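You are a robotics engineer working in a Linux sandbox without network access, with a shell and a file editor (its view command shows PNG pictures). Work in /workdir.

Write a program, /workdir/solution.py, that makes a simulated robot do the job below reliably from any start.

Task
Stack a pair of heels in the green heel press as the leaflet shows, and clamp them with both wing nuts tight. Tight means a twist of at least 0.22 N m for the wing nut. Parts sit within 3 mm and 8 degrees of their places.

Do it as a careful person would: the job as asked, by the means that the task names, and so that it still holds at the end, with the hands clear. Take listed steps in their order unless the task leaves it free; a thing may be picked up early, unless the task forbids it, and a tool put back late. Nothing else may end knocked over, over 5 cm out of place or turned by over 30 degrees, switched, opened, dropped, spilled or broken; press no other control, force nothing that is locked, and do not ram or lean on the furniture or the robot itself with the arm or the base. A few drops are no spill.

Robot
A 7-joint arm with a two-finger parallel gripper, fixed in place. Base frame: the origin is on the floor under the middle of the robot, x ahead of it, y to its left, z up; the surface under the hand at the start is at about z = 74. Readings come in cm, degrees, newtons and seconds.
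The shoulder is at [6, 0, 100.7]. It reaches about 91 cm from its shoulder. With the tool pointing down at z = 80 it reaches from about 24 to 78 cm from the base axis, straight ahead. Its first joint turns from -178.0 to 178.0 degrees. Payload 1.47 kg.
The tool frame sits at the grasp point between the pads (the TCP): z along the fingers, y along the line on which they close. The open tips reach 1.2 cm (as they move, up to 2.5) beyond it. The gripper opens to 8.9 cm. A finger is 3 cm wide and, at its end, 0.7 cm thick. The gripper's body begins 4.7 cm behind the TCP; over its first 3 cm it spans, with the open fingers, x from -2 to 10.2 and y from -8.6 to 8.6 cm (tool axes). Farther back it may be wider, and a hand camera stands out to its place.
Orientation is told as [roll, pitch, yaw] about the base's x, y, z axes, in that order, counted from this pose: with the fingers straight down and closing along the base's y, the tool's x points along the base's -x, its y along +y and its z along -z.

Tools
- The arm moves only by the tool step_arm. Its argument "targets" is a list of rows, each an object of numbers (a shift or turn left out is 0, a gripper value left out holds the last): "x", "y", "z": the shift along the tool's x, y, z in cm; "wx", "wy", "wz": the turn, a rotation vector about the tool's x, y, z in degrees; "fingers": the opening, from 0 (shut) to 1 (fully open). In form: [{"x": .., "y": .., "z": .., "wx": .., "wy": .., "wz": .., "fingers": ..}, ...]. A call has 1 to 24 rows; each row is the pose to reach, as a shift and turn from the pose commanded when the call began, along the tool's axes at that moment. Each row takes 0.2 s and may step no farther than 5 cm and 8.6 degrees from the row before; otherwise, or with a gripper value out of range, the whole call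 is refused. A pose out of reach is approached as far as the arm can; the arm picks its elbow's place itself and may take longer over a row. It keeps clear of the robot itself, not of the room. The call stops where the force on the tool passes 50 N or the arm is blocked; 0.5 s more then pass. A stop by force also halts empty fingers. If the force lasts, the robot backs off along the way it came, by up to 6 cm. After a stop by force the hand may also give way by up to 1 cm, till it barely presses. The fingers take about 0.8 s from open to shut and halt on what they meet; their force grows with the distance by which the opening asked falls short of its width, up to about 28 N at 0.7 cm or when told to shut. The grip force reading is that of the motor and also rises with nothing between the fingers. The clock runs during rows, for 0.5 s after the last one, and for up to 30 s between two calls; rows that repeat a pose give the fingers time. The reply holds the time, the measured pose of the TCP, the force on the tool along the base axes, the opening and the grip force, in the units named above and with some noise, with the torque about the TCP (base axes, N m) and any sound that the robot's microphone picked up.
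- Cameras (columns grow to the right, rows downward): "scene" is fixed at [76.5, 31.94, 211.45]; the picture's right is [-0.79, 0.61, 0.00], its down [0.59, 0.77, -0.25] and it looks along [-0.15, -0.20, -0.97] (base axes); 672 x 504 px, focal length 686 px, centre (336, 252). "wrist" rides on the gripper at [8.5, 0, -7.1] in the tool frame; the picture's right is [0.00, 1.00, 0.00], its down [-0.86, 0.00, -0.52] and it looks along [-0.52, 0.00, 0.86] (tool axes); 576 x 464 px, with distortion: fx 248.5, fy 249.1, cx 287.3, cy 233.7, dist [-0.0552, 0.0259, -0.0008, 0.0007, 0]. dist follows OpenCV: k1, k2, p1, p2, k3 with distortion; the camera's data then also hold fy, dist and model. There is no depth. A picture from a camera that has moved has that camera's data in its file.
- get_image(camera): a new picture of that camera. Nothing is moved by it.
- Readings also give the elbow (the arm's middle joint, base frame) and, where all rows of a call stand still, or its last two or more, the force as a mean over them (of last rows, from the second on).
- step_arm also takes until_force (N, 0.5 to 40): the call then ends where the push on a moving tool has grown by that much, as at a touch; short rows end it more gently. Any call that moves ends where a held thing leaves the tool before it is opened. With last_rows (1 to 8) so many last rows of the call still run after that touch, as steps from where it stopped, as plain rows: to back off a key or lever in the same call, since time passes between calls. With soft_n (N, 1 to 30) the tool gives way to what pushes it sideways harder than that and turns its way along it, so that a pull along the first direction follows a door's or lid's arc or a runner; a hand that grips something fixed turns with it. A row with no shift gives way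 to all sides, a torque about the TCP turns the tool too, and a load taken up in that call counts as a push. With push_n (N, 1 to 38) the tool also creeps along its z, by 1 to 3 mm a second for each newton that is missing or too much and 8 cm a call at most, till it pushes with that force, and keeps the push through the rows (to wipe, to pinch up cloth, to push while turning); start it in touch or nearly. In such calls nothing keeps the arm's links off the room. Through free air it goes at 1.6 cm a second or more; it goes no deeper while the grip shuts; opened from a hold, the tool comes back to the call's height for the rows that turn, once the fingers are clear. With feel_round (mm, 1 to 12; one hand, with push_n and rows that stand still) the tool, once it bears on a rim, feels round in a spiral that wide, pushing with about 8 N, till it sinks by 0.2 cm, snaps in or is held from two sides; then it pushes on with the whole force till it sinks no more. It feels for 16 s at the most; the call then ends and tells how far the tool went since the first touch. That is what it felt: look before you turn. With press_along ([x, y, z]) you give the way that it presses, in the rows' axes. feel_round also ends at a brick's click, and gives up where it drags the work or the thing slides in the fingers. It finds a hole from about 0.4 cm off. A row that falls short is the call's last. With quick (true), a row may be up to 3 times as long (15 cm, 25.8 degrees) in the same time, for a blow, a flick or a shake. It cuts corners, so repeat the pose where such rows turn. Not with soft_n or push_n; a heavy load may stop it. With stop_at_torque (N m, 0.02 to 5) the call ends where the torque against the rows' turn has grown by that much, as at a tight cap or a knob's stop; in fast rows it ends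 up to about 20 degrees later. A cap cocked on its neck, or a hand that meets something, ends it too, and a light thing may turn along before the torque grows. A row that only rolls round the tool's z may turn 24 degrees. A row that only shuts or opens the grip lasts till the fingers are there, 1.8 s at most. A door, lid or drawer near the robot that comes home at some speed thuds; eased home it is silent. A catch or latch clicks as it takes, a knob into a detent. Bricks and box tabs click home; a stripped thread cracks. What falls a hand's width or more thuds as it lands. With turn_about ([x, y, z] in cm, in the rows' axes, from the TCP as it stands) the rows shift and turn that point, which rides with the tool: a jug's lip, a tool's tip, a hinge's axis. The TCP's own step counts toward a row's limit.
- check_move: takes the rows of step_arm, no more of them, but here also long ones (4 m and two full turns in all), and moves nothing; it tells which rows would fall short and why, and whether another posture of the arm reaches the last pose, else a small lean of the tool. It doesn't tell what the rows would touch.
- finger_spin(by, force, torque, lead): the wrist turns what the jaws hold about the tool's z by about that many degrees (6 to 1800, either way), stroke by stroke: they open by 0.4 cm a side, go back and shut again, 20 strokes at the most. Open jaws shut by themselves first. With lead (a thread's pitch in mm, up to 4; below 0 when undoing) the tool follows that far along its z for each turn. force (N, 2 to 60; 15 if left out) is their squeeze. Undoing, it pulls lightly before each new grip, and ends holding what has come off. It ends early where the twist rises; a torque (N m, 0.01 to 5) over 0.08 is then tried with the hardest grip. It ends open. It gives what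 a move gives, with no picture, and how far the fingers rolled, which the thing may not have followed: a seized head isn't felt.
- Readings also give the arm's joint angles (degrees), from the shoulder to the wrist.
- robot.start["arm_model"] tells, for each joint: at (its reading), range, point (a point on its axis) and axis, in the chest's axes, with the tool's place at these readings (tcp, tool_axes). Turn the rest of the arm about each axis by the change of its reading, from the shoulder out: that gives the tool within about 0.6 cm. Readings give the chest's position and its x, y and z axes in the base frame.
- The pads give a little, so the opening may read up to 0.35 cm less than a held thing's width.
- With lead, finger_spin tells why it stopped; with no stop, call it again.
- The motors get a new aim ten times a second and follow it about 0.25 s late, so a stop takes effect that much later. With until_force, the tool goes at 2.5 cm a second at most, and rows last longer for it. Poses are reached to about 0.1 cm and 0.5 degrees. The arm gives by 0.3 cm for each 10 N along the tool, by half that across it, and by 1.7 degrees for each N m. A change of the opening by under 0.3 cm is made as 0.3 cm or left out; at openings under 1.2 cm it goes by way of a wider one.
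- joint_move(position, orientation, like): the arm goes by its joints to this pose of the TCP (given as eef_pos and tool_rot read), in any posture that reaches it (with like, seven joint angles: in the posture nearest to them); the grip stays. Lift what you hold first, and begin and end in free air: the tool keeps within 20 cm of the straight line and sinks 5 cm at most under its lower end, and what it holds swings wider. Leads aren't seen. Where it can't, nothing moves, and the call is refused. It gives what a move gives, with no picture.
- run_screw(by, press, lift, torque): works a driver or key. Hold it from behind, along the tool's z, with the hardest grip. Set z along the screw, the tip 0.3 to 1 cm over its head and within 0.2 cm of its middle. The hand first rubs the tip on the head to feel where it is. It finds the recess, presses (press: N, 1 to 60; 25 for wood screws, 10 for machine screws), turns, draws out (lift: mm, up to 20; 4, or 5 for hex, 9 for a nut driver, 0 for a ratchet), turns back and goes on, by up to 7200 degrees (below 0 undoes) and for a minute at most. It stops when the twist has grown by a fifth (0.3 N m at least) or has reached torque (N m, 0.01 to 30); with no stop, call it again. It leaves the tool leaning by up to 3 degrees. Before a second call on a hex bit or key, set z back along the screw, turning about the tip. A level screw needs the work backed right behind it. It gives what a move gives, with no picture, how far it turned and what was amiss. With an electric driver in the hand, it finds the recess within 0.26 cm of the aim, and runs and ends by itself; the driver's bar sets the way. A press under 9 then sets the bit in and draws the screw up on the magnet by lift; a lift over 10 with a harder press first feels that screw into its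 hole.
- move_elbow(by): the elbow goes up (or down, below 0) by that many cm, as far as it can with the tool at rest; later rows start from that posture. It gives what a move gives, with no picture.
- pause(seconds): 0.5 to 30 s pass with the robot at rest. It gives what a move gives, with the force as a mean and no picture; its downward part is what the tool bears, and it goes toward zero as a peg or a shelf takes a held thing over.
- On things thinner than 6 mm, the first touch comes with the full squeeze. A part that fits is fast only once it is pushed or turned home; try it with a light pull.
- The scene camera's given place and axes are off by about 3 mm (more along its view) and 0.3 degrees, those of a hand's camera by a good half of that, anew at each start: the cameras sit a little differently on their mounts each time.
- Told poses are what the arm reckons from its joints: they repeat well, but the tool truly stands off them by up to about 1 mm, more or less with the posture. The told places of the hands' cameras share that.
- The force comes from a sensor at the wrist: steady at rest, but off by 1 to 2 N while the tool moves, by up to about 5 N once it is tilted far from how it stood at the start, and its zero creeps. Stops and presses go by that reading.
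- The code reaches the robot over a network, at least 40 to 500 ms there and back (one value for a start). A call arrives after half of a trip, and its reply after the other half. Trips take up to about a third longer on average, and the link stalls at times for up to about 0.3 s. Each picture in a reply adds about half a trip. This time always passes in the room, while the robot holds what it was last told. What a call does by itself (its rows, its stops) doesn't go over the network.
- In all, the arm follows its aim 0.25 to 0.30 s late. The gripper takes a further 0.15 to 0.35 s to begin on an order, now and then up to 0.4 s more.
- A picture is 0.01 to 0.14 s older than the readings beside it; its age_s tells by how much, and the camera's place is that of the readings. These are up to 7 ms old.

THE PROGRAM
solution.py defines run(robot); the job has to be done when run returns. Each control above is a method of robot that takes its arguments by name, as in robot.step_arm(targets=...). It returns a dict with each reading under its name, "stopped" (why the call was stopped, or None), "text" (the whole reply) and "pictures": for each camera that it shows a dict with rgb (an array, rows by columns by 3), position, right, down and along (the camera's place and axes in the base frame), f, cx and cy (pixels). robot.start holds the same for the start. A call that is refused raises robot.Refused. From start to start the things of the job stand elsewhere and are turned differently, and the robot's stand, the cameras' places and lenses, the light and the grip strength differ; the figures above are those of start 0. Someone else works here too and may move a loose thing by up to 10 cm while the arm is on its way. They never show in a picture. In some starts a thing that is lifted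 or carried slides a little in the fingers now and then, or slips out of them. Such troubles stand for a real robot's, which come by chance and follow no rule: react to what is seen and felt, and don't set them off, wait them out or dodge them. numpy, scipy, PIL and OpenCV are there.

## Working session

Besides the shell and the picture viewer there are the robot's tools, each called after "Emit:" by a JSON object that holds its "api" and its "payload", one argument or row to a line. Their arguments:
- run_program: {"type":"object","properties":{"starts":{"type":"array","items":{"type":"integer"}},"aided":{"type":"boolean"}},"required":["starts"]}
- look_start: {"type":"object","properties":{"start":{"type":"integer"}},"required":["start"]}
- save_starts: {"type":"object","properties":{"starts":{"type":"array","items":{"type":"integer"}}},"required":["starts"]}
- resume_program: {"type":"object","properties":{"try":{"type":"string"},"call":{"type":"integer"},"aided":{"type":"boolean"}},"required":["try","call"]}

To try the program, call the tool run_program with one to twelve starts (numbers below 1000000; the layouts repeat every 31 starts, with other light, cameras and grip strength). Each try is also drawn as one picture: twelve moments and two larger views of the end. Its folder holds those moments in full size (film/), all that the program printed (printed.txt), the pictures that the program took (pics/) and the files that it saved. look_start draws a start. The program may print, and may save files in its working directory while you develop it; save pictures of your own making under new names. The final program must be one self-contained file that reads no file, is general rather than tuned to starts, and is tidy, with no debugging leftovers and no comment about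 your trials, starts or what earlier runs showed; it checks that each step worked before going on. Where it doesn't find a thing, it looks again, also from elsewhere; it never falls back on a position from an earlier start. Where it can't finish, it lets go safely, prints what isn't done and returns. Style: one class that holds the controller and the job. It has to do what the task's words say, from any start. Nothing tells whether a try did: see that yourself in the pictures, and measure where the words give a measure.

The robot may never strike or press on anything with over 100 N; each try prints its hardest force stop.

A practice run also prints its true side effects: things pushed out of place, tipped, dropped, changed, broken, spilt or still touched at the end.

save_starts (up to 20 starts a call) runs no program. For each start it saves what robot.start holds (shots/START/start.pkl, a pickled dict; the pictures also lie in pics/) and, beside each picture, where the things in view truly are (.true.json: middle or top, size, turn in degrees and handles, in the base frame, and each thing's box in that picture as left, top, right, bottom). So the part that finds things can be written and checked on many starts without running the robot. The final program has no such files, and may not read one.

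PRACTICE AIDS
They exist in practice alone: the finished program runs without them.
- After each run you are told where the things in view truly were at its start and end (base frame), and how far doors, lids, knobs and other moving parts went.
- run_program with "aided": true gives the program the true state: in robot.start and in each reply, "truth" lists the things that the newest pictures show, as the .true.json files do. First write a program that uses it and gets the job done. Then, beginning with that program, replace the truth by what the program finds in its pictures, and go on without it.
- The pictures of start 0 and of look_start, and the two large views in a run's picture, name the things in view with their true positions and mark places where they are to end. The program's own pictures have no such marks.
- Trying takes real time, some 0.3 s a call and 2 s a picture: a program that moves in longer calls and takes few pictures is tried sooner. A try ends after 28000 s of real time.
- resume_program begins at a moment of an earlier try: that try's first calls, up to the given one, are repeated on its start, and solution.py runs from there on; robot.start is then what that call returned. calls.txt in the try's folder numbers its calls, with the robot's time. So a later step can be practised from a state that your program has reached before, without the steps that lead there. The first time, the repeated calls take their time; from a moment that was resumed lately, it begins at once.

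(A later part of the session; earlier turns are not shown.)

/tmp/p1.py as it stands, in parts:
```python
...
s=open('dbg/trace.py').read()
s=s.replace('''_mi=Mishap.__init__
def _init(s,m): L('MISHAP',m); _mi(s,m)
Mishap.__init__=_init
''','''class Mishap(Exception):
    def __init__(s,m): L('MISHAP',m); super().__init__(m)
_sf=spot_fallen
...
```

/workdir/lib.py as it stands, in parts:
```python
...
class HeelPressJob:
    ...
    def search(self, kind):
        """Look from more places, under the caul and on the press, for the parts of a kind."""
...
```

Emit:
{"api": "run_program", "payload": {
  "starts": [125,129,130,131,133,134,136,139],
  "aided": true
}}

```text
start 125: the program ran to its end; ended at 1253 s after 638 calls; force stops 0; side effects: none; picture: runs/035_start125/film.png
truly, at the start (base frame, cm): dark lift middle [40.2, -13.9, 74.4], turned 172.0 degrees; dark lift middle [72.7, -34.0, 74.4], turned 76.0 degrees; pale lift middle [45.4, -38.7, 74.4], turned -33.0 degrees; pale lift middle [65.0, -0.8, 74.4], turned 87.0 degrees; oxblood lift middle [64.0, -43.2, 74.4], turned 175.0 degrees; oxblood lift middle [58.5, 15.5, 74.4], turned -2.0 degrees; tan lift middle [56.4, -2.4, 74.4], turned 173.0 degrees; tan lift middle [45.5, -27.7, 74.4], turned 171.0 degrees; rubber top piece middle [74.9, 2.2, 74.4], turned 137.0 degrees; rubber top piece middle [38.0, -25.5, 74.4], turned -8.0 degrees; wooden caul middle [48.5, 0.5, 74.6], turned -164.0 degrees; pressure bar middle [75.5, -16.2, 75.6], turned -84.0 degrees; wing nut middle [69.0, 10.6, 74.8], turned 131.0 degrees; wing nut middle [51.8, -21.1, 74.8], turned 163.0 degrees
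truly, at the end (base frame, cm): dark lift middle [62.1, -22.0, 76.0], turned -89.0 degrees; dark lift middle [62.0, -14.0, 76.0], turned -91.0 degrees; pale lift middle [61.9, -14.0, 76.8], turned -91.0 degrees; pale lift middle [61.9, -22.0, 76.8], turned -89.0 degrees; oxblood lift middle [61.7, -22.0, 77.6], turned -89.0 degrees; oxblood lift middle [61.8, -14.0, 77.6], turned -91.0 degrees; tan lift middle [61.6, -22.0, 78.4], turned -90.0 degrees; tan lift middle [61.6, -14.0, 78.4], turned -91.0 degrees; rubber top piece middle [61.5, -14.0, 79.2], turned -91.0 degrees; rubber top piece middle [61.5, -22.0, 79.2], turned -90.0 degrees; wooden caul middle [61.6, -18.0, 80.2], turned -90.0 degrees; pressure bar middle [61.5, -17.9, 81.2], turned -90.0 degrees; wing nut middle [61.5, -7.5, 82.7], turned 119.0 degrees; wing nut middle [61.5, -28.5, 82.7], turned -82.0 degrees; bar rest middle [72.2, -16.5, 74.6], turned -84.0 degrees; leaflet middle [89.6, -18.0, 87.3], turned -90.0 degrees

start 129: the program ran to its end; ended at 1455 s after 743 calls; force stops 0; side effects: none; picture: runs/035_start129/film.png
truly, at the start (base frame, cm): dark lift middle [51.1, 27.6, 74.4], turned -144.0 degrees; dark lift middle [37.0, 0.2, 74.4], turned 90.0 degrees; pale lift middle [39.9, 17.4, 74.4], turned -93.0 degrees; pale lift middle [73.3, -2.9, 74.4], turned -140.0 degrees; oxblood lift middle [40.6, 33.9, 74.4], turned 75.0 degrees; oxblood lift middle [76.7, 32.2, 74.4], turned 18.0 degrees; tan lift middle [54.9, 16.2, 74.4], turned -174.0 degrees; tan lift middle [25.6, 25.5, 74.4], turned -34.0 degrees; rubber top piece middle [85.8, 3.3, 74.4], turned -142.0 degrees; rubber top piece middle [27.7, 5.1, 74.4], turned 118.0 degrees; wooden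 caul middle [69.6, 19.2, 74.6], turned -63.0 degrees; pressure bar middle [51.4, -6.7, 75.6], turned 179.0 degrees; wing nut middle [63.3, -1.0, 74.8], turned -152.0 degrees; wing nut middle [25.1, -11.8, 74.8], turned -15.0 degrees; leaflet middle [52.0, -19.6, 87.3], turned 180.0 degrees; bar rest middle [51.5, -3.4, 74.6], turned 179.0 degrees
truly, at the end (base frame, cm): dark lift middle [48.1, 8.0, 76.0], turned -180.0 degrees; dark lift middle [56.1, 8.0, 76.0], turned 180.0 degrees; pale lift middle [48.1, 8.2, 76.8], turned -180.0 degrees; pale lift middle [56.0, 8.2, 76.8], turned 180.0 degrees; oxblood lift middle [56.0, 8.3, 77.6], turned 180.0 degrees; oxblood lift middle [48.0, 8.3, 77.6], turned 180.0 degrees; tan lift middle [48.0, 8.4, 78.4], turned 180.0 degrees; tan lift middle [56.0, 8.5, 78.4], turned 180.0 degrees; rubber top piece middle [48.0, 8.5, 79.2], turned -180.0 degrees; rubber top piece middle [56.0, 8.5, 79.2], turned -180.0 degrees; wooden caul middle [52.0, 8.5, 80.2], turned 0.0 degrees; pressure bar middle [52.1, 8.5, 81.2], turned 0.0 degrees; wing nut middle [41.5, 8.5, 82.7], turned 144.0 degrees; wing nut middle [62.5, 8.5, 82.7], turned 122.0 degrees; bar rest middle [51.5, -3.4, 74.6], turned 179.0 degrees; leaflet middle [52.0, -19.6, 87.3], turned 180.0 degrees
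Trying again: the oxblood lift slipped out of the fingers.
Trying again: the rubber top piece slipped out of the fingers.
Trying again: the wing nut slipped out of the fingers.
Trying again: the wing nut slipped out of the fingers.

start 130: the program ran to its end; ended at 1123 s after 577 calls; force stops 0; side effects: none; picture: runs/035_start130/film.png
truly, at the start (base frame, cm): dark lift middle [85.5, -10.0, 74.4], turned -34.0 degrees; dark lift middle [40.3, -12.2, 74.4], turned 88.0 degrees; pale lift middle [63.0, 11.3, 74.4], turned -65.0 degrees; pale lift middle [51.5, 17.0, 74.4], turned -58.0 degrees; oxblood lift middle [37.0, -4.3, 74.4], turned -96.0 degrees; oxblood lift middle [40.8, 17.9, 74.4], turned 20.0 degrees; tan lift middle [53.6, 2.8, 74.4], turned -9.0 degrees; tan lift middle [32.1, -20.2, 74.4], turned 50.0 degrees; rubber top piece middle [75.0, -13.7, 74.4], turned 62.0 degrees; rubber top piece middle [35.5, 3.4, 74.4], turned 149.0 degrees; wooden caul middle [57.2, -14.3, 75.8], turned -179.0 degrees; pressure bar middle [57.4, -20.4, 75.6], turned -179.0 degrees; wing nut middle [80.4, 9.3, 74.8], turned -20.0 degrees; wing nut middle [39.8, -23.7, 75.2], turned -149.0 degrees; bar rest middle [57.3, -17.1, 74.6], turned -179.0 degrees
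truly, at the end (base frame, cm): dark lift middle [61.0, -7.0, 76.0], turned -180.0 degrees; dark lift middle [53.1, -7.0, 76.0], turned -180.0 degrees; pale lift middle [61.0, -6.8, 76.8], turned -180.0 degrees; pale lift middle [53.1, -6.9, 76.8], turned -180.0 degrees; oxblood lift middle [53.0, -6.7, 77.6], turned 180.0 degrees; oxblood lift middle [61.0, -6.7, 77.6], turned -180.0 degrees; tan lift middle [53.1, -6.6, 78.4], turned -180.0 degrees; tan lift middle [61.0, -6.6, 78.4], turned -180.0 degrees; rubber top piece middle [61.0, -6.4, 79.2], turned -179.0 degrees; rubber top piece middle [53.0, -6.5, 79.2], turned -180.0 degrees; wooden caul middle [57.0, -6.5, 80.2], turned -180.0 degrees; pressure bar middle [57.1, -6.4, 81.2], turned 180.0 degrees; wing nut middle [67.5, -6.5, 82.7], turned 150.0 degrees; wing nut middle [46.5, -6.5, 82.7], turned 110.0 degrees; bar rest middle [57.3, -17.1, 74.6], turned -179.0 degrees; leaflet middle [65.9, -33.8, 87.3], turned 179.0 degrees

start 131: the program ran to its end; ended at 1360 s after 659 calls; force stops 0; side effects: none; picture: runs/035_start131/film.png
truly, at the start (base frame, cm): dark lift middle [67.5, 35.8, 74.4], turned -44.0 degrees; dark lift middle [31.5, 23.6, 74.4], turned 162.0 degrees; pale lift middle [41.3, 25.4, 74.4], turned 118.0 degrees; pale lift middle [82.4, 6.7, 74.4], turned 169.0 degrees; oxblood lift middle [52.4, 24.0, 74.4], turned -105.0 degrees; oxblood lift middle [73.6, 1.7, 74.4], turned -69.0 degrees; tan lift middle [70.7, 23.8, 74.4], turned -146.0 degrees; tan lift middle [33.6, 8.5, 74.4], turned 85.0 degrees; rubber top piece middle [84.6, -5.8, 74.4], turned 97.0 degrees; rubber top piece middle [72.9, 10.1, 74.4], turned 12.0 degrees; wooden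 caul middle [43.3, -0.4, 75.4], turned -178.0 degrees; pressure bar middle [55.7, -5.6, 75.6], turned 178.0 degrees; wing nut middle [62.9, 14.6, 74.8], turned 172.0 degrees; wing nut middle [30.0, -8.7, 74.8], turned -118.0 degrees; leaflet middle [57.0, -19.6, 87.3], turned 180.0 degrees; bar rest middle [55.8, -2.3, 74.6], turned 178.0 degrees
truly, at the end (base frame, cm): dark lift middle [61.1, 8.0, 76.0], turned -180.0 degrees; dark lift middle [53.0, 8.0, 76.0], turned -180.0 degrees; pale lift middle [53.0, 8.2, 76.8], turned -180.0 degrees; pale lift middle [61.0, 8.2, 76.8], turned -180.0 degrees; oxblood lift middle [61.0, 8.3, 77.6], turned -180.0 degrees; oxblood lift middle [53.0, 8.3, 77.6], turned -180.0 degrees; tan lift middle [61.1, 8.5, 78.4], turned -180.0 degrees; tan lift middle [53.0, 8.4, 78.4], turned 180.0 degrees; rubber top piece middle [61.1, 8.5, 79.2], turned -180.0 degrees; rubber top piece middle [52.9, 8.5, 79.2], turned 180.0 degrees; wooden caul middle [57.0, 8.5, 80.2], turned -180.0 degrees; pressure bar middle [57.1, 8.6, 81.2], turned 180.0 degrees; wing nut middle [46.5, 8.5, 82.7], turned 135.0 degrees; wing nut middle [67.5, 8.5, 82.7], turned 133.0 degrees; bar rest middle [55.8, -2.3, 74.6], turned 178.0 degrees; leaflet middle [57.0, -19.6, 87.3], turned 180.0 degrees

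start 133: the program ran to its end; ended at 1419 s after 780 calls; force stops 0; side effects: none; picture: runs/035_start133/film.png
truly, at the start (base frame, cm): dark lift middle [69.3, 3.5, 74.4], turned -120.0 degrees; dark lift middle [29.3, -2.2, 74.4], turned 169.0 degrees; pale lift middle [37.3, 19.0, 74.4], turned 39.0 degrees; pale lift middle [67.9, 15.9, 74.4], turned -147.0 degrees; oxblood lift middle [33.8, -14.3, 74.4], turned -22.0 degrees; oxblood lift middle [84.6, -5.0, 74.4], turned -9.0 degrees; tan lift middle [41.4, 9.6, 74.4], turned -174.0 degrees; tan lift middle [31.6, 7.6, 74.4], turned -10.0 degrees; rubber top piece middle [72.7, -9.3, 74.4], turned 40.0 degrees; rubber top piece middle [53.9, 19.5, 74.4], turned -68.0 degrees; wooden caul middle [52.0, -11.2, 75.8], turned 180.0 degrees; pressure bar middle [52.0, -17.3, 75.6], turned 180.0 degrees; wing nut middle [76.0, -15.1, 74.8], turned -1.0 degrees; wing nut middle [25.8, -21.8, 74.8], turned -80.0 degrees; leaflet middle [52.0, -29.6, 87.3], turned 180.0 degrees; bar rest middle [52.0, -14.0, 74.6], turned 180.0 degrees
truly, at the end (base frame, cm): dark lift middle [48.1, -2.0, 76.0], turned -180.0 degrees; dark lift middle [56.1, -2.0, 76.0], turned 180.0 degrees; pale lift middle [56.0, -1.9, 76.8], turned 180.0 degrees; pale lift middle [48.0, -1.9, 76.8], turned 180.0 degrees; oxblood lift middle [56.0, -1.8, 77.6], turned 180.0 degrees; oxblood lift middle [48.0, -1.7, 77.6], turned 180.0 degrees; tan lift middle [56.0, -1.5, 78.4], turned 180.0 degrees; tan lift middle [48.0, -1.5, 78.4], turned 180.0 degrees; rubber top piece middle [48.0, -1.4, 79.2], turned -179.0 degrees; rubber top piece middle [56.0, -1.4, 79.2], turned -179.0 degrees; wooden caul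 middle [51.9, -1.4, 80.2], turned -180.0 degrees; pressure bar middle [52.0, -1.5, 81.2], turned 180.0 degrees; wing nut middle [62.5, -1.5, 82.7], turned 121.0 degrees; wing nut middle [41.5, -1.5, 82.7], turned 122.0 degrees; bar rest middle [52.0, -14.0, 74.6], turned -180.0 degrees; leaflet middle [52.0, -29.6, 87.3], turned 180.0 degrees

start 134: the program ran to its end; ended at 1352 s after 693 calls; force stops 0; side effects: none; picture: runs/035_start134/film.png
truly, at the start (base frame, cm): dark lift middle [76.3, 6.8, 74.4], turned 175.0 degrees; dark lift middle [25.3, -19.7, 74.4], turned 98.0 degrees; pale lift middle [34.2, -15.2, 74.4], turned 126.0 degrees; pale lift middle [68.7, -5.9, 74.4], turned -109.0 degrees; oxblood lift middle [57.1, 1.2, 74.4], turned 160.0 degrees; oxblood lift middle [44.8, 0.7, 74.4], turned -88.0 degrees; tan lift middle [78.8, -7.0, 74.4], turned 6.0 degrees; tan lift middle [33.0, 5.7, 74.4], turned -66.0 degrees; rubber top piece middle [66.7, -16.8, 74.4], turned 161.0 degrees; rubber top piece middle [60.5, 10.2, 74.4], turned -94.0 degrees; wooden caul middle [29.5, -11.6, 75.2], turned 69.0 degrees; pressure bar middle [52.0, -22.3, 75.6], turned 180.0 degrees; wing nut middle [79.8, -24.7, 74.8], turned 86.0 degrees; wing nut middle [36.7, 13.4, 74.8], turned -67.0 degrees; bar rest middle [52.0, -19.0, 74.6], turned 180.0 degrees; leaflet middle [52.0, -34.6, 87.3], turned 180.0 degrees
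truly, at the end (base frame, cm): dark lift middle [56.1, -7.0, 76.0], turned 180.0 degrees; dark lift middle [48.1, -7.0, 76.0], turned 180.0 degrees; pale lift middle [56.1, -6.9, 76.8], turned 180.0 degrees; pale lift middle [48.1, -6.9, 76.8], turned 180.0 degrees; oxblood lift middle [56.0, -6.6, 77.6], turned 179.0 degrees; oxblood lift middle [48.1, -6.7, 77.6], turned 180.0 degrees; tan lift middle [56.0, -6.5, 78.4], turned 179.0 degrees; tan lift middle [48.0, -6.5, 78.4], turned -180.0 degrees; rubber top piece middle [56.0, -6.4, 79.2], turned 179.0 degrees; rubber top piece middle [48.0, -6.5, 79.2], turned -180.0 degrees; wooden caul middle [52.1, -6.6, 80.2], turned 180.0 degrees; pressure bar middle [52.0, -6.6, 81.2], turned 0.0 degrees; wing nut middle [62.5, -6.5, 82.7], turned 116.0 degrees; wing nut middle [41.5, -6.5, 82.7], turned 113.0 degrees; bar rest middle [52.0, -19.0, 74.6], turned 180.0 degrees; leaflet middle [52.0, -34.6, 87.3], turned 180.0 degrees
Trying again: the wing nut slipped out of the fingers.

start 136: the program ran to its end; ended at 1439 s after 683 calls; force stops 0; side effects: none; picture: runs/035_start136/film.png
truly, at the start (base frame, cm): dark lift middle [47.1, -10.5, 74.4], turned 103.0 degrees; dark lift middle [74.1, -34.3, 74.4], turned -103.0 degrees; pale lift middle [52.3, -31.1, 74.4], turned 68.0 degrees; pale lift middle [44.0, 8.4, 74.4], turned -108.0 degrees; oxblood lift middle [60.6, -35.3, 74.4], turned -10.0 degrees; oxblood lift middle [37.5, -16.6, 74.4], turned -39.0 degrees; tan lift middle [63.0, 13.3, 74.4], turned -96.0 degrees; tan lift middle [43.6, -38.8, 74.4], turned 12.0 degrees; rubber top piece middle [70.0, -4.3, 74.4], turned -99.0 degrees; rubber top piece middle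 [46.1, -20.9, 74.4], turned -83.0 degrees; wooden caul middle [52.6, -0.4, 74.6], turned -6.0 degrees; pressure bar middle [76.6, -17.1, 75.6], turned -87.0 degrees; wing nut middle [77.4, 9.2, 74.8], turned -134.0 degrees; wing nut middle [71.4, -43.2, 74.8], turned 164.0 degrees; bar rest middle [73.3, -17.2, 74.6], turned -87.0 degrees
truly, at the end (base frame, cm): dark lift middle [62.1, -22.0, 76.0], turned -90.0 degrees; dark lift middle [62.0, -14.0, 76.0], turned -90.0 degrees; pale lift middle [61.9, -21.9, 76.8], turned -90.0 degrees; pale lift middle [61.9, -14.0, 76.8], turned -90.0 degrees; oxblood lift middle [61.7, -21.9, 77.6], turned -90.0 degrees; oxblood lift middle [61.7, -14.0, 77.6], turned -90.0 degrees; tan lift middle [61.6, -21.9, 78.4], turned -90.0 degrees; tan lift middle [61.6, -13.9, 78.4], turned -90.0 degrees; rubber top piece middle [61.5, -13.9, 79.2], turned -90.0 degrees; rubber top piece middle [61.4, -21.9, 79.2], turned -90.0 degrees; wooden caul middle [61.5, -18.0, 80.2], turned 90.0 degrees; pressure bar middle [61.5, -18.0, 81.2], turned 90.0 degrees; wing nut middle [61.5, -7.5, 82.7], turned -60.0 degrees; wing nut middle [61.5, -28.5, 82.7], turned 94.0 degrees; bar rest middle [73.3, -17.2, 74.6], turned -87.0 degrees; leaflet middle [89.6, -18.0, 87.3], turned -90.0 degrees
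Trying again: the wing nut slipped out of the fingers.

start 139: the program ran to its end; ended at 1508 s after 776 calls; force stops 0; side effects: none; picture: runs/035_start139/film.png
truly, at the start (base frame, cm): dark lift middle [65.0, 7.9, 74.4], turned -15.0 degrees; dark lift middle [28.4, -12.4, 74.4], turned -166.0 degrees; pale lift middle [41.6, 6.1, 74.4], turned -80.0 degrees; pale lift middle [48.9, 25.5, 74.4], turned -97.0 degrees; oxblood lift middle [54.5, 14.5, 74.4], turned -25.0 degrees; oxblood lift middle [78.4, -17.4, 74.4], turned -152.0 degrees; tan lift middle [70.4, -13.1, 74.4], turned -177.0 degrees; tan lift middle [39.3, 20.2, 74.4], turned 50.0 degrees; rubber top piece middle [70.2, 26.1, 74.4], turned -146.0 degrees; rubber top piece middle [77.7, -0.6, 74.4], turned 21.0 degrees; wooden caul middle [60.9, 12.8, 75.2], turned -171.0 degrees; pressure bar middle [52.4, -16.9, 75.6], turned -179.0 degrees; wing nut middle [68.9, -3.7, 74.8], turned -105.0 degrees; wing nut middle [40.2, -8.7, 74.8], turned 76.0 degrees; bar rest middle [52.4, -13.6, 74.6], turned -179.0 degrees
truly, at the end (base frame, cm): dark lift middle [56.0, -2.0, 76.0], turned 180.0 degrees; dark lift middle [48.0, -2.0, 76.0], turned -180.0 degrees; pale lift middle [48.1, -1.8, 76.8], turned -180.0 degrees; pale lift middle [56.0, -1.9, 76.8], turned 180.0 degrees; oxblood lift middle [48.0, -1.7, 77.6], turned -180.0 degrees; oxblood lift middle [56.0, -1.7, 77.6], turned 180.0 degrees; tan lift middle [56.0, -1.5, 78.4], turned 180.0 degrees; tan lift middle [48.0, -1.5, 78.4], turned 180.0 degrees; rubber top piece middle [56.0, -1.5, 79.2], turned -180.0 degrees; rubber top piece middle [48.0, -1.4, 79.2], turned 180.0 degrees; wooden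 caul middle [52.1, -1.5, 80.2], turned 180.0 degrees; pressure bar middle [52.0, -1.5, 81.2], turned 0.0 degrees; wing nut middle [62.5, -1.5, 82.7], turned -59.0 degrees; wing nut middle [41.5, -1.5, 82.7], turned -62.0 degrees; bar rest middle [52.4, -13.6, 74.6], turned -179.0 degrees; leaflet middle [52.0, -29.6, 87.3], turned 180.0 degrees
Trying again: the pressure bar slipped out of the fingers.
Trying again: the wing nut slipped out of the fingers.
```

```bash
cd /workdir && for s in 129 134 136 139; do echo == $s; grep -n -B7 "MISHAP the wing nut slipped" runs/035_start$s/log.txt | cut -c1-230 | sed 's/  */ /g'; done | head -70; grep -h END runs/035*/log.txt
```

```text
== 129
540- #450 step (2, {'x': -0.04, 'y': 0.02, 'z': -0.37, 'wx': -0.4, 'wy': -0.1, 'wz': 0.09}) t796 [47.8, 24.81, 76.91] [0.1, -0.1, -121.0] F[0.1, 0.9, -0.4] T[-0.12, -0.01, -0.01] w3.08 
541- #451 step (1, {'fingers': 0.0}) t798 [47.79, 24.8, 76.91] [0.3, 0.3, -121.0] F[0.3, 1.1, -0.3] T[-0.16, 0.04, -0.01] w1.68 
542- #452 step (5, {'x': 0.02, 'y': 0.02, 'z': -4.5}) t799 [47.8, 24.75, 81.47] [0.1, 0.0, -121.1] F[0.2, 1.0, -1.1] T[-0.15, 0.03, 0.0] w1.68 
543- #453 picture
544- grip wing nut [0.04 0. 2.77] up [-0.01 -0. -1. ] x [-1. -0.01 0.01] shift 0.13 final True agree 0.84 err [ 0.01 -0.03 0.15] yaw -121/-121.0 tilt 1/0
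545- #454 join t801 [47.46, 20.55, 84.15] [0.8, -0.7, -96.6] F[1.5, 0.3, 0.8] T[-0.08, 0.12, -0.03] w0.00 the held thing left the tool; the commanded pose is now the measured o q [ 17 9 10 129 -4 42 -54] dq 101
546- #455 step (1, {'fingers': 0.25}) t803 [47.3, 20.67, 84.01] [0.6, -0.8, -96.4] F[0.3, 1.3, -0.4] T[-0.18, 0.05, -0.01] w2.20 
547:MISHAP the wing nut slipped out of the fingers
--
607- #506 step (5, {'z': -4.5}) t901 [25.1, -11.8, 81.19] [0.1, 0.1, -2.0] F[-0.4, 1.5, -0.7] T[-0.22, -0.07, -0.01] w2.25 
608- #507 picture
609- grip wing nut [-0.22 1.07 1.81] up [ 0.02 -1. 0. ] x [-1. -0.02 -0. ] shift 0.59 final False agree 0.90 err [ 0.19 -0.09 -0.02] yaw -3/-2.0 tilt 90/90
610- #508 join t902 [25.13, -11.83, 85.25] [0.1, 0.1, -2.0] F[-0.8, 1.1, -0.9] T[-0.16, -0.13, -0.01] w2.25 q [-34 -44 3 173 3 51 148] dq 2
611-SOUND 509 heard: thud
612- #509 join t908 [47.52, 22.17, 89.0] [-0.4, 0.2, -17.0] F[-0.5, 2.2, -0.7] T[-0.29, -0.08, -0.02] w0.00 the held thing left the tool; the commanded pose is now the measured o q [ 27 6 1 123 0 51 -135] dq 15
613- #510 step (1, {'fingers': 0.31}) t910 [47.47, 22.15, 88.96] [-0.5, 0.3, -17.0] F[-0.5, 1.5, -0.2] T[-0.22, -0.09, -0.01] w2.80 
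614:MISHAP the wing nut slipped out of the fingers
== 134
526- #434 step (2, {'x': -0.13, 'z': -0.34, 'wx': 0.03, 'wz': -0.39}) t760 [57.23, 10.02, 76.7] [0.1, -10.0, -179.9] F[-0.2, 0.1, -0.5] T[-0.02, -0.02, -0.01] w5.96 
527- #435 step (1, {'fingers': 0.0}) t762 [57.27, 10.04, 76.77] [-0.1, -9.8, -179.8] F[-0.5, -0.1, -0.4] T[-0.01, -0.05, -0.01] w4.25 
528- #436 step (5, {'x': -0.77, 'z': -4.43}) t764 [57.29, 10.0, 81.24] [-0.3, -10.1, -179.7] F[-0.4, 0.0, -1.1] T[0.01, -0.03, -0.01] w4.25 
529- #437 picture
530- grip wing nut [-0.63 -0.03 1.95] up [ 0.98 0.16 -0.16] x [ 0.16 -0.99 0.02] shift 0.49 final True agree 0.50 err [ 0.07 -0.14 0.11] yaw 81/89.0 tilt 91/90
531- #438 join t766 [56.52, 9.98, 81.18] [-1.0, -9.9, 178.7] F[-0.8, 0.0, -0.9] T[0.01, -0.05, 0.0] w2.29 the held thing left the tool; the commanded pose is now the measured o q [ 6 27 4 107 1 56 11] dq 7
532- #439 step (1, {'fingers': 0.53}) t767 [56.62, 10.02, 81.18] [-1.0, -9.7, 178.7] F[-0.2, 0.1, -0.8] T[-0.01, -0.01, 0.0] w4.72 
533:MISHAP the wing nut slipped out of the fingers
== 136
430- #357 step (2, {'y': -0.03, 'z': -0.38, 'wx': 0.2}) t696 [59.86, 10.12, 76.84] [0.2, 0.0, -150.0] F[0.4, 0.6, -0.2] T[-0.08, 0.07, 0.0] w3.10 
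431- #358 step (1, {'fingers': 0.0}) t697 [59.97, 10.09, 76.84] [-0.3, -0.1, -150.0] F[0.5, 0.8, -0.4] T[-0.11, 0.07, -0.01] w1.69 
432- #359 step (5, {'y': -0.02, 'z': -4.5}) t699 [59.92, 10.07, 81.35] [-0.3, -0.1, -150.0] F[0.5, 0.6, -0.7] T[-0.09, 0.08, 0.0] w1.69 
433- #360 picture
434- grip wing nut [ 0.09 -0.06 2.78] up [-0.02 0. -1. ] x [-1. 0. 0.02] shift 0.16 final True agree 0.74 err [-0.06 0.06 0.02] yaw -150/-150.0 tilt 1/0
435- #361 join t701 [61.18, 4.64, 84.22] [0.1, -0.1, -111.8] F[-0.9, 0.9, -0.3] T[-0.14, -0.14, -0.02] w0.00 the held thing left the tool; the commanded pose is now the measured o q [ 2 24 4 107 -2 49 -62] dq 93
436- #362 step (1, {'fingers': 0.25}) t703 [61.23, 4.5, 84.27] [0.1, 0.0, -111.9] F[0.5, 0.5, -0.5] T[-0.07, 0.09, 0.0] w2.20 
437:MISHAP the wing nut slipped out of the fingers
== 139
482- #403 join t730 [31.03, 64.54, 116.25] [63.4, -17.7, 24.1] F[0.4, -0.8, -0.3] T[0.03, 0.04, 0.01] w4.35 q [ 50 14 12 92 66 42 165] dq 4
483- #404 join t733 [34.46, 50.24, 101.57] [-9.4, -36.6, 120.1] F[0.8, -0.7, -0.1] T[0.05, 0.09, 0.04] w4.35 q [ 48 4 5 114 42 45 89] dq 3
484- #405 joint_move REFUSED it found no way there; nothing moved [47.7, 4.4, 4.7, 113.8, 42.4, 45.2, 89.0] [ 46.35 -16.03 -10.79 120.27 -43.61 64.11 -99. ] [ 51.06 15.93 110.91]
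485- #406 join t735 [34.42, 50.36, 123.53] [-9.4, -36.6, 120.3] F[0.4, -0.6, 0.0] T[0.03, 0.05, 0.01] w4.35 q [ 26 5 25 79 28 74 111] dq 3
486-SOUND 407 heard: thud
487- #407 join t739 [50.82, 25.23, 103.24] [38.9, 12.9, -145.2] F[0.1, -0.3, 0.4] T[0.05, 0.03, 0.02] w2.72 the held thing left the tool; the commanded pose is now the measured o q [ 27 2 18 112 -45 70 33] dq 6
488- #408 step (1, {'fingers': 0.55}) t741 [50.8, 25.22, 103.17] [39.0, 12.9, -145.2] F[0.0, -0.2, 0.3] T[0.03, 0.01, 0.02] w4.89 
489:MISHAP the wing nut slipped out of the fingers
END cpu 107
END cpu 146
END cpu 81
END cpu 108
END cpu 106
END cpu 109
END cpu 118
END cpu 170
```

View /workdir/runs/035_start129/film.png

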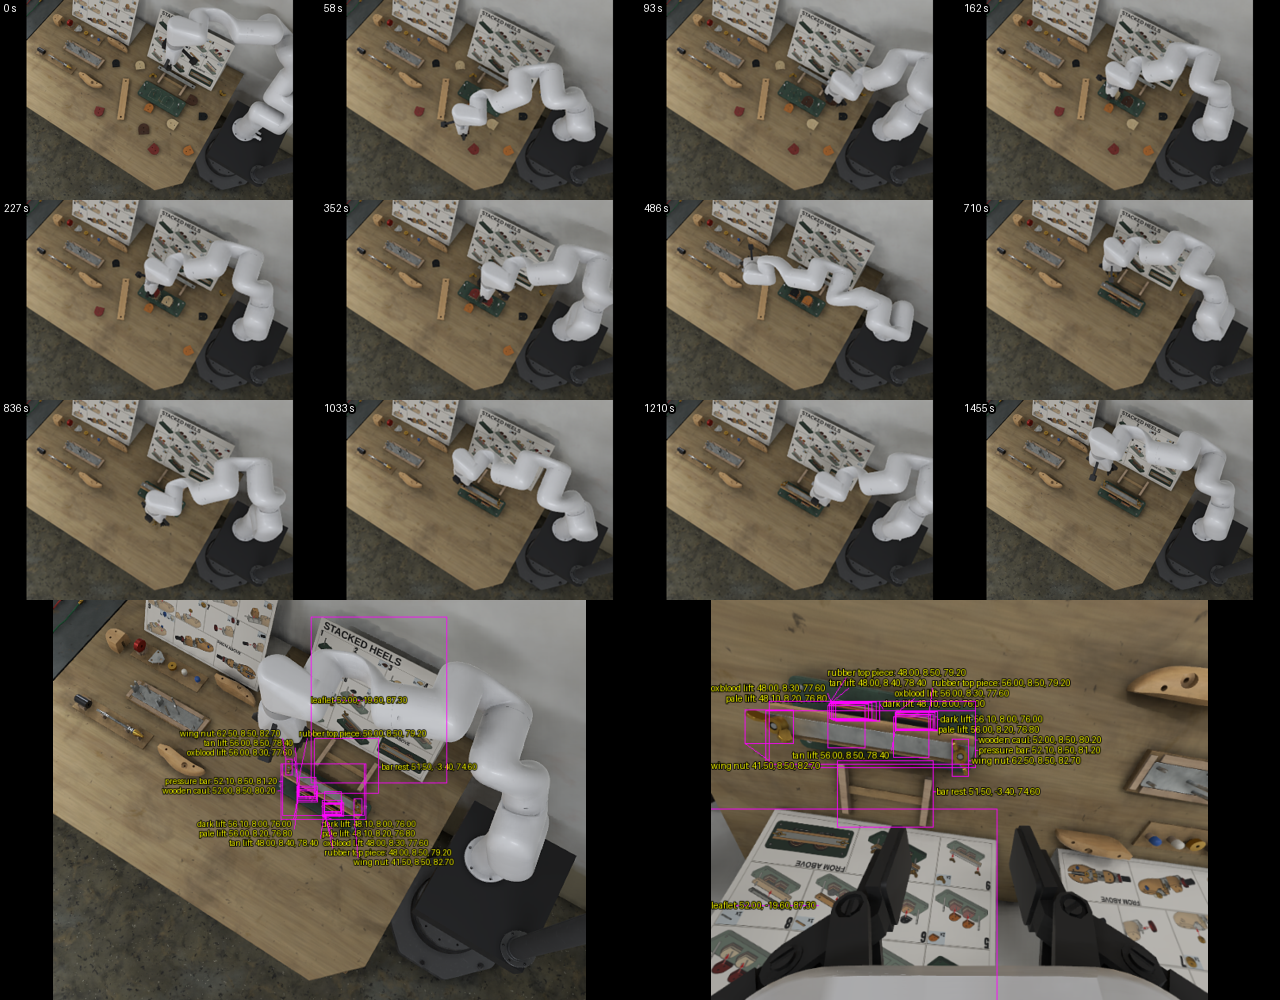

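```bash
cd /workdir && cat > t21.py <<'EOF'
import sys,re,glob
for f in sorted(sum([glob.glob(f'runs/{p}*/log.txt') for p in sys.argv[1:]],[])):
    held=None; out=[]; n=0
    for ln in open(f):
        if ln.startswith('    grip'): held=ln.split()[1]
        if ln.startswith(('FETCH','MISHAP')) or 'stroke' in ln: held=None
        m=re.search(r'#(\d+) join\s+t\d+ \[(.*?)\]',ln)
        if m and held:
            n+=1; p=[float(x) for x in m.group(2).split(',')]
            if p[2]>100: out.append('%s#%s(%.0f,%.0f,%.0f)'%(held[:4],m.group(1),*p))
    print(f[5:-8],n,' '.join(out))
EOF
python t21.py 035 027; sed -n 470,484p runs/035_start139/log.txt | cut -c1-230 | sed 's/  */ /g'
```

```text
027_start64 34 wing#359(50,-24,103)
027_start65 44 
027_start66 48 wing#448(57,22,111) wing#449(49,32,105)
027_start67 31 
027_start78 13 
027_start79 42 wing#431(87,7,103)
027_start84 56 rubb#247(81,1,112) rubb#249(76,1,126) rubb#252(69,9,118) rubb#253(84,-4,111) rubb#255(84,-4,115)
027_start87 41 
027_start88 49 oxbl#167(78,4,111) oxbl#169(67,3,141) oxbl#170(74,26,103) oxbl#173(66,35,127) oxbl#174(60,50,118) oxbl#176(60,50,122)
027_start92 50 
035_start125 40 
035_start129 39 
035_start130 36 
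035_start131 49 wing#358(76,21,126) wing#359(75,10,101)
035_start133 53 
035_start134 45 
035_start136 47 dark#56(74,-34,111) dark#59(30,-48,121)
035_start139 67 wing#387(62,41,113) wing#390(29,59,121) wing#393(37,64,103) wing#396(47,55,103) wing#398(47,55,111) wing#400(31,65,102) wing#403(31,65,116) wing#404(34,50,102) wing#406(34,50,124) wing#407(51,25,103) wing#448(62,30,134) wing#449(48,-2,164) wing#450(49,24,103) wing#550(48,15,103)
 #391 join t720 [36.99, 64.04, 89.32] [36.9, -31.8, 52.3] F[0.8, -0.8, -0.2] T[0.06, 0.09, 0.03] w4.35 q [ 41 38 21 92 50 30 132] dq 1
 #392 joint_move REFUSED it found no way there; nothing moved [41.4, 37.8, 21.0, 91.9, 50.2, 30.4, 132.2] [ 18.34 20.56 26.75 132.32 93.41 -41.28 132. ] [50.87 15.52 84.91]
 #393 join t722 [37.1, 64.0, 103.39] [36.9, -31.7, 52.0] F[0.5, -0.3, -0.4] T[0.02, 0.06, 0.03] w4.35 q [ 40 28 22 86 38 42 150] dq 1
 #394 join t723 [46.78, 55.44, 98.66] [49.9, -23.3, 12.3] F[0.5, -0.3, 0.0] T[-0.04, 0.06, 0.04] w4.35 q [ 44 21 7 103 72 26 147] dq 1
 #395 joint_move REFUSED it found no way there; nothing moved [43.5, 21.1, 7.4, 102.7, 71.9, 26.0, 147.1] [ 48.75 24.23 -5.23 135.54 86.31 -31.16 147. ] [50.87 15.52 80.91]
 #396 join t724 [46.82, 55.46, 102.6] [49.9, -23.3, 12.5] F[0.2, -0.8, -0.4] T[0.07, 0.02, 0.02] w4.35 q [ 38 18 13 102 63 27 156] dq 0
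 #397 joint_move REFUSED it found no way there; nothing moved [38.4, 18.5, 12.8, 101.7, 62.8, 26.9, 155.8] [ 13.91 15.53 24.27 118.7 80.99 -27.82 146.05] [62.88 21.07 97.84]
 #398 join t726 [46.8, 55.49, 110.52] [49.9, -23.3, 12.4] F[0.3, -0.5, -0.3] T[0.02, 0.03, 0.02] w4.35 q [ 48 14 0 96 55 35 168] dq 1
 #399 joint_move REFUSED it found no way there; nothing moved [48.3, 14.1, 0.0, 96.1, 55.1, 35.1, 168.0] [ 42.07 19.83 -4.29 104.79 85.21 -25.45 150.73] [ 67.03 25.76 104.28]
 #400 join t728 [30.97, 64.56, 102.2] [63.3, -17.8, 23.8] F[0.4, -0.3, -0.5] T[0.03, 0.04, 0.02] w4.35 q [ 49 21 14 101 84 35 141] dq 1
 #401 joint_move REFUSED it found no way there; nothing moved [49.1, 20.8, 14.1, 101.3, 84.0, 35.3, 141.0] [ 18.34 20.56 26.75 132.32 93.41 -41.28 132. ] [50.87 15.52 84.91]
 #402 joint_move REFUSED it found no way there; nothing moved [49.1, 20.8, 14.1, 101.3, 84.0, 35.3, 141.0] [ 44.96 12.81 -17.52 136.87 -75.86 30.1 -54. ] [51.06 15.93 80.91]
 #403 join t730 [31.03, 64.54, 116.25] [63.4, -17.7, 24.1] F[0.4, -0.8, -0.3] T[0.03, 0.04, 0.01] w4.35 q [ 50 14 12 92 66 42 165] dq 4
 #404 join t733 [34.46, 50.24, 101.57] [-9.4, -36.6, 120.1] F[0.8, -0.7, -0.1] T[0.05, 0.09, 0.04] w4.35 q [ 48 4 5 114 42 45 89] dq 3
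 #405 joint_move REFUSED it found no way there; nothing moved [47.7, 4.4, 4.7, 113.8, 42.4, 45.2, 89.0] [ 46.35 -16.03 -10.79 120.27 -43.61 64.11 -99. ] [ 51.06 15.93 110.91]
```

```bash
cd /workdir && sed -n 452,470p runs/035_start139/log.txt | cut -c1-250 | sed 's/  */ /g'; grep -c REFUSED runs/035*/log.txt runs/027*/log.txt | tr '\n' ' '; echo; grep -h REFUSED runs/035_start13[16]/log.txt runs/027_start8[48]/log.txt | cut -c1-250 | sed 's/  */ /g; s/joint_move REFUSED it found no way there; nothing moved//' | head -20
```

```text
 #375 join t691 [51.98, 14.94, 83.54] [0.1, 62.8, -13.7] F[0.1, 0.2, -0.2] T[-0.02, 0.04, 0.02] w2.67 q [ -1 70 20 44 10 125 -149] dq 4
 #376 picture
 grasp wing nut (49.23 15.60 75.36 y75.3 t121.0) tool y165 lean 63 span 4.4 open 5.9 cost 20 final True err [-0.02 -0.05 -0.03] yaw 75/76.0 tilt 121/120
 #377 step (3, {'x': -3.09, 'y': -0.06, 'z': 1.54, 'wx': -0.75, 'wy': 0.2, 'wz': 0.43, 'fingers': 0.66}) t693 [51.94, 14.84, 80.05] [0.0, 63.4, -14.3] F[-0.2, -0.4, -0.8] T[0.05, 0.09, -0.08] w5.88 
 #378 step (1, {'fingers': 0.66}) t694 [51.95, 14.84, 80.08] [0.0, 63.4, -14.3] F[0.0, -0.6, -0.5] T[0.05, 0.07, -0.09] w5.88 
 #379 step (9, {'x': -2.88, 'y': 0.05, 'z': 1.38, 'wx': -0.31, 'wy': -0.4, 'wz': 0.16}) {'until_force': 4} t696 [52.09, 14.88, 76.91] [0.0, 62.8, -14.8] F[0.0, -0.2, -0.2] T[0.01, 0.03, -0.04] w5.88 
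 #380 step (10, {'x': -0.94, 'z': 0.48}) {'until_force': 4} t699 [52.1, 14.9, 76.31] [0.0, 62.8, -14.8] F[0.0, 0.0, -0.3] T[0.03, 0.11, -0.01] w5.88 stopped in row 8: the force on the tool changed by as much as was aske
 #381 step (2, {'x': 0.24, 'y': -0.05, 'z': -0.04, 'wx': 0.13, 'wy': 0.2, 'wz': -0.07}) t700 [52.02, 14.84, 76.49] [-0.1, 62.8, -14.8] F[0.0, 0.0, -0.3] T[0.01, 0.06, -0.01] w5.88 
 #382 step (1, {'fingers': 0.0}) t702 [52.03, 14.84, 76.5] [0.0, 62.8, -14.8] F[0.3, 0.0, -0.3] T[0.0, 0.09, 0.0] w4.35 
 #383 step (5, {'x': 4.0, 'z': -2.06}) t703 [52.0, 14.86, 81.03] [0.0, 62.8, -14.8] F[0.2, -0.3, -0.6] T[0.02, 0.05, -0.05] w4.35 
 #384 picture
 grip wing nut [ 0.33 -0.08 3.14] up [-0.82 -0. -0.57] x [-0.01 1. 0. ] shift 0.21 final True agree 0.86 err [ 0.01 -0.03 0.04] yaw 75/76.0 tilt 118/119
 #385 join t709 [61.7, 40.95, 83.51] [-50.3, -8.1, 176.3] F[0.3, -0.2, -0.5] T[0.02, 0.03, 0.03] w4.35 q [ 8 46 23 89 52 40 -9] dq 0
 #386 joint_move REFUSED it found no way there; nothing moved [8.4, 45.9, 23.4, 88.8, 51.6, 40.4, -8.6] [ 18.34 20.56 26.75 132.32 93.41 -41.28 132. ] [50.87 15.52 84.91]
 #387 join t712 [61.65, 41.02, 113.46] [-50.5, -7.9, 176.3] F[0.0, 0.0, -0.5] T[0.0, 0.0, -0.02] w4.35 q [ 6 30 27 69 36 65 24] dq 0
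 #388 join t715 [28.54, 59.32, 91.39] [17.2, -34.0, 106.1] F[0.2, -0.8, -1.1] T[0.14, 0.09, -0.04] w4.35 q [ 44 30 18 94 36 52 107] dq 1
 #389 joint_move REFUSED it found no way there; nothing moved [44.1, 30.0, 18.1, 94.4, 35.5, 52.4, 106.8] [ 48.75 24.23 -5.23 135.54 86.31 -31.16 147. ] [50.87 15.52 80.91]
 #390 join t718 [28.62, 59.33, 121.32] [17.2, -34.0, 106.2] F[0.1, -0.2, -0.8] T[0.03, 0.06, -0.03] w4.35 q [ 48 36 17 37 26 96 135] dq 2
 #391 join t720 [36.99, 64.04, 89.32] [36.9, -31.8, 52.3] F[0.8, -0.8, -0.2] T[0.06, 0.09, 0.03] w4.35 q [ 41 38 21 92 50 30 132] dq 1
runs/035_start125/log.txt:0 runs/035_start129/log.txt:0 runs/035_start130/log.txt:0 runs/035_start131/log.txt:1 runs/035_start133/log.txt:0 runs/035_start134/log.txt:0 runs/035_start136/log.txt:3 runs/035_start139/log.txt:10 runs/027_start64/log.txt:0 runs/027_start65/log.txt:0 runs/027_start66/log.txt:1 runs/027_start67/log.txt:0 runs/027_start78/log.txt:0 runs/027_start79/log.txt:0 runs/027_start84/log.txt:4 runs/027_start87/log.txt:0 runs/027_start88/log.txt:4 runs/027_start92/log.txt:0 
 #357  [53.5, 41.0, -35.5, 88.7, -67.1, 36.8, 10.4] [ 74.42 17.3 -69.98 135.18 -94.38 -36.49 -108. ] [48.28 22.16 88.92]
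 #55  [-29.7, 49.7, 4.2, 83.9, 26.3, 12.8, -38.9] [-75.42 16.96 6.95 148.13 -73.97 -28.97 24. ] [ 37.62 -30.07 80.83]
 #58  [-66.9, 27.6, 1.9, 95.2, 8.2, 40.5, 9.7] [-75.42 16.96 6.95 148.13 -73.97 -28.97 24. ] [ 37.62 -30.07 80.83]
 #61  [-91.2, 7.9, 20.8, 119.5, -23.1, 29.4, 41.1] [-92.19 9.26 22.08 146.49 -94.55 -27.13 45. ] [ 36.47 -28.97 84.83]
 #246  [-4.1, 47.7, 4.9, 87.7, -13.6, 8.9, -27.4] [ 6.39 45.62 -1.55 100.44 -78.09 -31.1 48. ] [67.09 24.22 80.94]
 #248  [-2.0, 31.8, 4.3, 63.0, -3.3, 49.4, -35.8] [ 0.31 28.45 2.72 91.09 -79.93 -4.47 36.22] [ 79.38 12.76 103.67]
 #251  [8.1, 40.8, 1.9, 64.8, -5.7, 58.7, 19.4] [ 6.39 45.62 -1.55 100.44 -78.09 -31.1 48. ] [67.09 24.22 80.94]
 #254  [22.0, 33.3, -30.8, 78.1, -27.8, 21.4, 69.0] [ 35.65 45.8 -42.14 93.85 -81.74 -50.71 75. ] [67.09 24.22 88.94]
 #166  [6.5, 69.8, -6.8, 52.2, -38.3, 16.4, 55.3] [ 18.98 51.13 25.41 94.21 79.63 -47.68 -57. ] [66.82 22.22 80.76]
 #168  [4.3, 20.3, 1.2, 86.9, -31.8, 31.1, 42.2] [ 2.93 17.69 -0.51 91.73 66.02 -21.98 -36.79] [ 76.45 -11.82 122.55]
 #172  [19.0, 45.1, 16.7, 76.4, 31.5, 8.0, -44.3] [ 18.98 51.13 25.41 94.21 79.63 -47.68 -57. ] [66.82 22.22 80.76]
 #175  [16.9, 21.1, 36.0, 95.7, 38.2, -8.2, -57.9] [ 2.08 45.03 48.49 101.51 80.26 -59.04 -66. ] [63.82 21.13 88.76]
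```

```bash
cd /workdir && cat > t22.py <<'EOF'
import re,glob,numpy as np
np.set_printoptions(suppress=True,precision=0,linewidth=200)
ok=[];bad=[]
for f in sorted(glob.glob('runs/0[23][0-9]_*/log.txt')):
    if int(f[5:8])<26: continue
    prev=None
    for ln in open(f):
        m=re.search(r'#(\d+) join\s.* q \[(.*?)\] dq (\d+)',ln)
        if m:
            q=np.array(m.group(2).split(),float)
            if 'left the tool' not in ln: ok.append(np.r_[q,int(m.group(3))])
        m=re.search(r'REFUSED.*? \[(.*?)\] \[(.*?)\] \[(.*?)\]',ln)
        if m: bad.append(np.r_[np.array(m.group(1).split(','),float),np.array(m.group(2).split(),float),np.array(m.group(3).split(),float),int(f[5:8])])
ok=np.array(ok);bad=np.array(bad); print(len(ok),len(bad))
print('ok q6 hist',np.histogram(ok[:,5],np.arange(-60,40,10))[0],' bad',np.histogram(bad[:,12],np.arange(-60,40,10))[0])
print('ok with q6<-10'); print(ok[ok[:,5]<-10][:30])
print('bad with q6>-15'); print(bad[bad[:,12]>-15][:40])
EOF
python t22.py
```

```text
3637 53
ok q6 hist [ 39  15   8   8   4  19  22  34 120]  bad [ 2  6 12  7  7  1  2  2  6]
ok with q6<-10
[[  73.   14.  -34.  158.   41.  -51.    0.    3.]
 [  76.   39.  -39.  157.   28.  -56.   28.    2.]
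 [  61.    5.  -19.  157.   52.  -50.  -15.    2.]
 [ -21.   15.    6.  151.  -46.  -44.  100.    2.]
 [ -21.   33.    8.  148.  -34.  -54.   83.    1.]
 [  34.   45.  -39.   94.  -84.  -49.   75.    3.]
 [   5.   46.    0.  100.  -78.  -30.   48.    1.]
 [  65.    8.   -8.  159.   62.  -24.   -3.    2.]
 [  96.   28.  -12.  160.   81.  -58.    9.    2.]
 [ 104.   40.  -18.  158.   78.  -53.   20.    2.]
 [ 126.   14.  -42.  160.   92.  -53.  -11.    4.]
 [  26.   30.   23.  103.   67.  -16.  -58.    6.]
 [   4.   44.   46.  102.   81.  -58.  -65.    3.]
 [  20.   51.   24.   94.   81.  -47.  -57.    1.]
 [  35.   15.  -32.  142.  -62.  -26. -137.    1.]
 [  35.   22.  -30.  144.  -48.  -32. -149.    1.]
 [  36.   39.    1.  116.   61.  -31.  -31.    1.]
 [ -17.   32.   -7.  124.  -74.  -54.   24.    1.]
 [  13.    6.   -1.  167.   22.  -39.   -4.    1.]
 [  26.   18.  -13.  146.   84.  -56.  -18.    1.]
 [  33.   36.  -19.  146.   77.  -52.    3.    0.]
 [  11.   12.    3.  144.   88.  -60.  -27.    1.]
 [ -74.   29.   18.  142.  -79.  -52.    9.    2.]
 [ -59.   35.    4.  141.  -74.  -60.    4.    0.]
 [ -47.   15.  -10.  139.  -86.  -60.   30.    0.]
 [ -78.    7.   20.  139.  -94.  -56.   39.    3.]
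 [ -21.   24.   17.  100.  -94.  -34.   -9.    1.]
 [ -25.   27.    8.   78.  -28.  -26.  -24.    2.]
 [  67.   26.  -14.  147.   74.  -55.   -6.    1.]
 [  65.   34.  -13.  146.   70.  -56.    3.    0.]]
bad with q6>-15
[[  45.   52.   -2.   80.  -50.   90.  139.    9.   47.   -0.   65.   26.  103.   36.   57.   19.   89.   27.]
 [  -2.   32.    4.   63.   -3.   49.  -36.    0.   28.    3.   91.  -80.   -4.   36.   79.   13.  104.   27.]
 [ -24.  -26.   37.  160.   34.   11.  -14.   22.   -2.   -2.  160.   54.  -14.  -33.   47.    3.   84.   32.]
 [  -2.  -31.    8.  156.    0.   22.    9.   22.   -2.   -2.  160.   54.  -14.  -33.   47.    3.   84.   32.]
 [ -26.  -17.   43.  161.   46.    1.  -24.   22.   -2.   -2.  160.   54.  -14.  -33.   47.    3.   84.   32.]
 [   8.  -36.   -1.  146.   -8.   37.   15.   22.   -2.   -2.  160.   54.  -14.  -33.   47.    3.   84.   32.]
 [   6.  -36.    0.  134.   -5.   50.   12.   22.   -2.   -2.  160.   54.  -14.  -33.   47.    3.   84.   32.]
 [ -23.  -26.   36.  160.   36.   11.  -16.   22.   -2.   -2.  160.   54.  -14.  -33.   47.    3.   84.   32.]
 [   6.  -36.    1.  133.   -5.   51.   12.   22.   -2.   -2.  160.   54.  -14.  -33.   47.    3.   84.   32.]
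 [ -15.  -31.    8.  166.    6.   45.  158.    6.   68.   10.   50.   20.  118. -150.   51.   20.   81.   32.]
 [  11.   12.    3.  144.   88.  -60.  -27.  -10.   20.    1.  115.   53.   22.   -0.   68.   -8.   89.   34.]
 [ -47.   15.  -10.  139.  -86.  -60.   30.  -31.   26.   -4.  116.  -52.   12.    4.   58.  -34.   83.   34.]
 [ -21.   24.   17.  100.  -94.  -34.   -9.  -18.   28.   12.   75.  -58.   48.  -21.   77.  -22.  112.   34.]
 [ -21.   24.   17.  100.  -94.  -34.   -9.  -19.   30.   18.   89.  -52.    7.  -15.   82.   -1.  106.   34.]
 [ -21.   24.   17.  100.  -94.  -34.   -9.  -12.   31.   15.   92.  -49.    6.  -19.   82.    5.  103.   34.]
 [ -21.   24.   17.  100.  -94.  -34.   -9.   -7.   27.    6.   88.  -22.   23.  -20.   81.   -3.  104.   34.]
 [ -21.   24.   17.  100.  -94.  -34.   -9.  -22.   27.   13.   76.  -94.   36.  -21.   80.  -25.  119.   34.]
 [  49.   12.    4.  144.   83.  -58.  -27.   28.   28.    3.  114.   49.   16.   -3.   59.   33.   82.   34.]
 [  49.   12.    4.  144.   83.  -58.  -27.   32.    8.    4.   97.   18.   51.   12.   53.   39.  109.   34.]
 [   7.  -12.  -13.  168.   -7.  -13.   -0.   41.    9.    6.  140.  -58.   24.   99.   39.   32.   81.   34.]
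 [   7.   42.   -7.  117.   87.  -55.  -24.  -14.   32.    1.  103.   46.   20.   -3.   72.  -14.   85.   34.]
 [ -82.  -47.   54.  148.   78.   52.  -71.  -58.  -53.   53.  154.  -33.   27.  -13.   45.  -13.  105.   34.]
 [ -29.  -30.   -1.   82.   18.   93.  -20.  -40.   -8.    2.   89.  -29.   37.   -1.   50.  -39.  140.   34.]
 [  49.   21.   14.  101.   84.   35.  141.   45.   13.  -18.  137.  -76.   30.  -54.   51.   16.   81.   35.]
 [  48.    4.    5.  114.   42.   45.   89.   46.  -16.  -11.  120.  -44.   64.  -99.   51.   16.  111.   35.]
 [  73.   15.  -24.  141.   82.  -50.  -27.   42.   29.  -14.  108.   50.   24.   -3.   61.   33.   84.   35.]]
```

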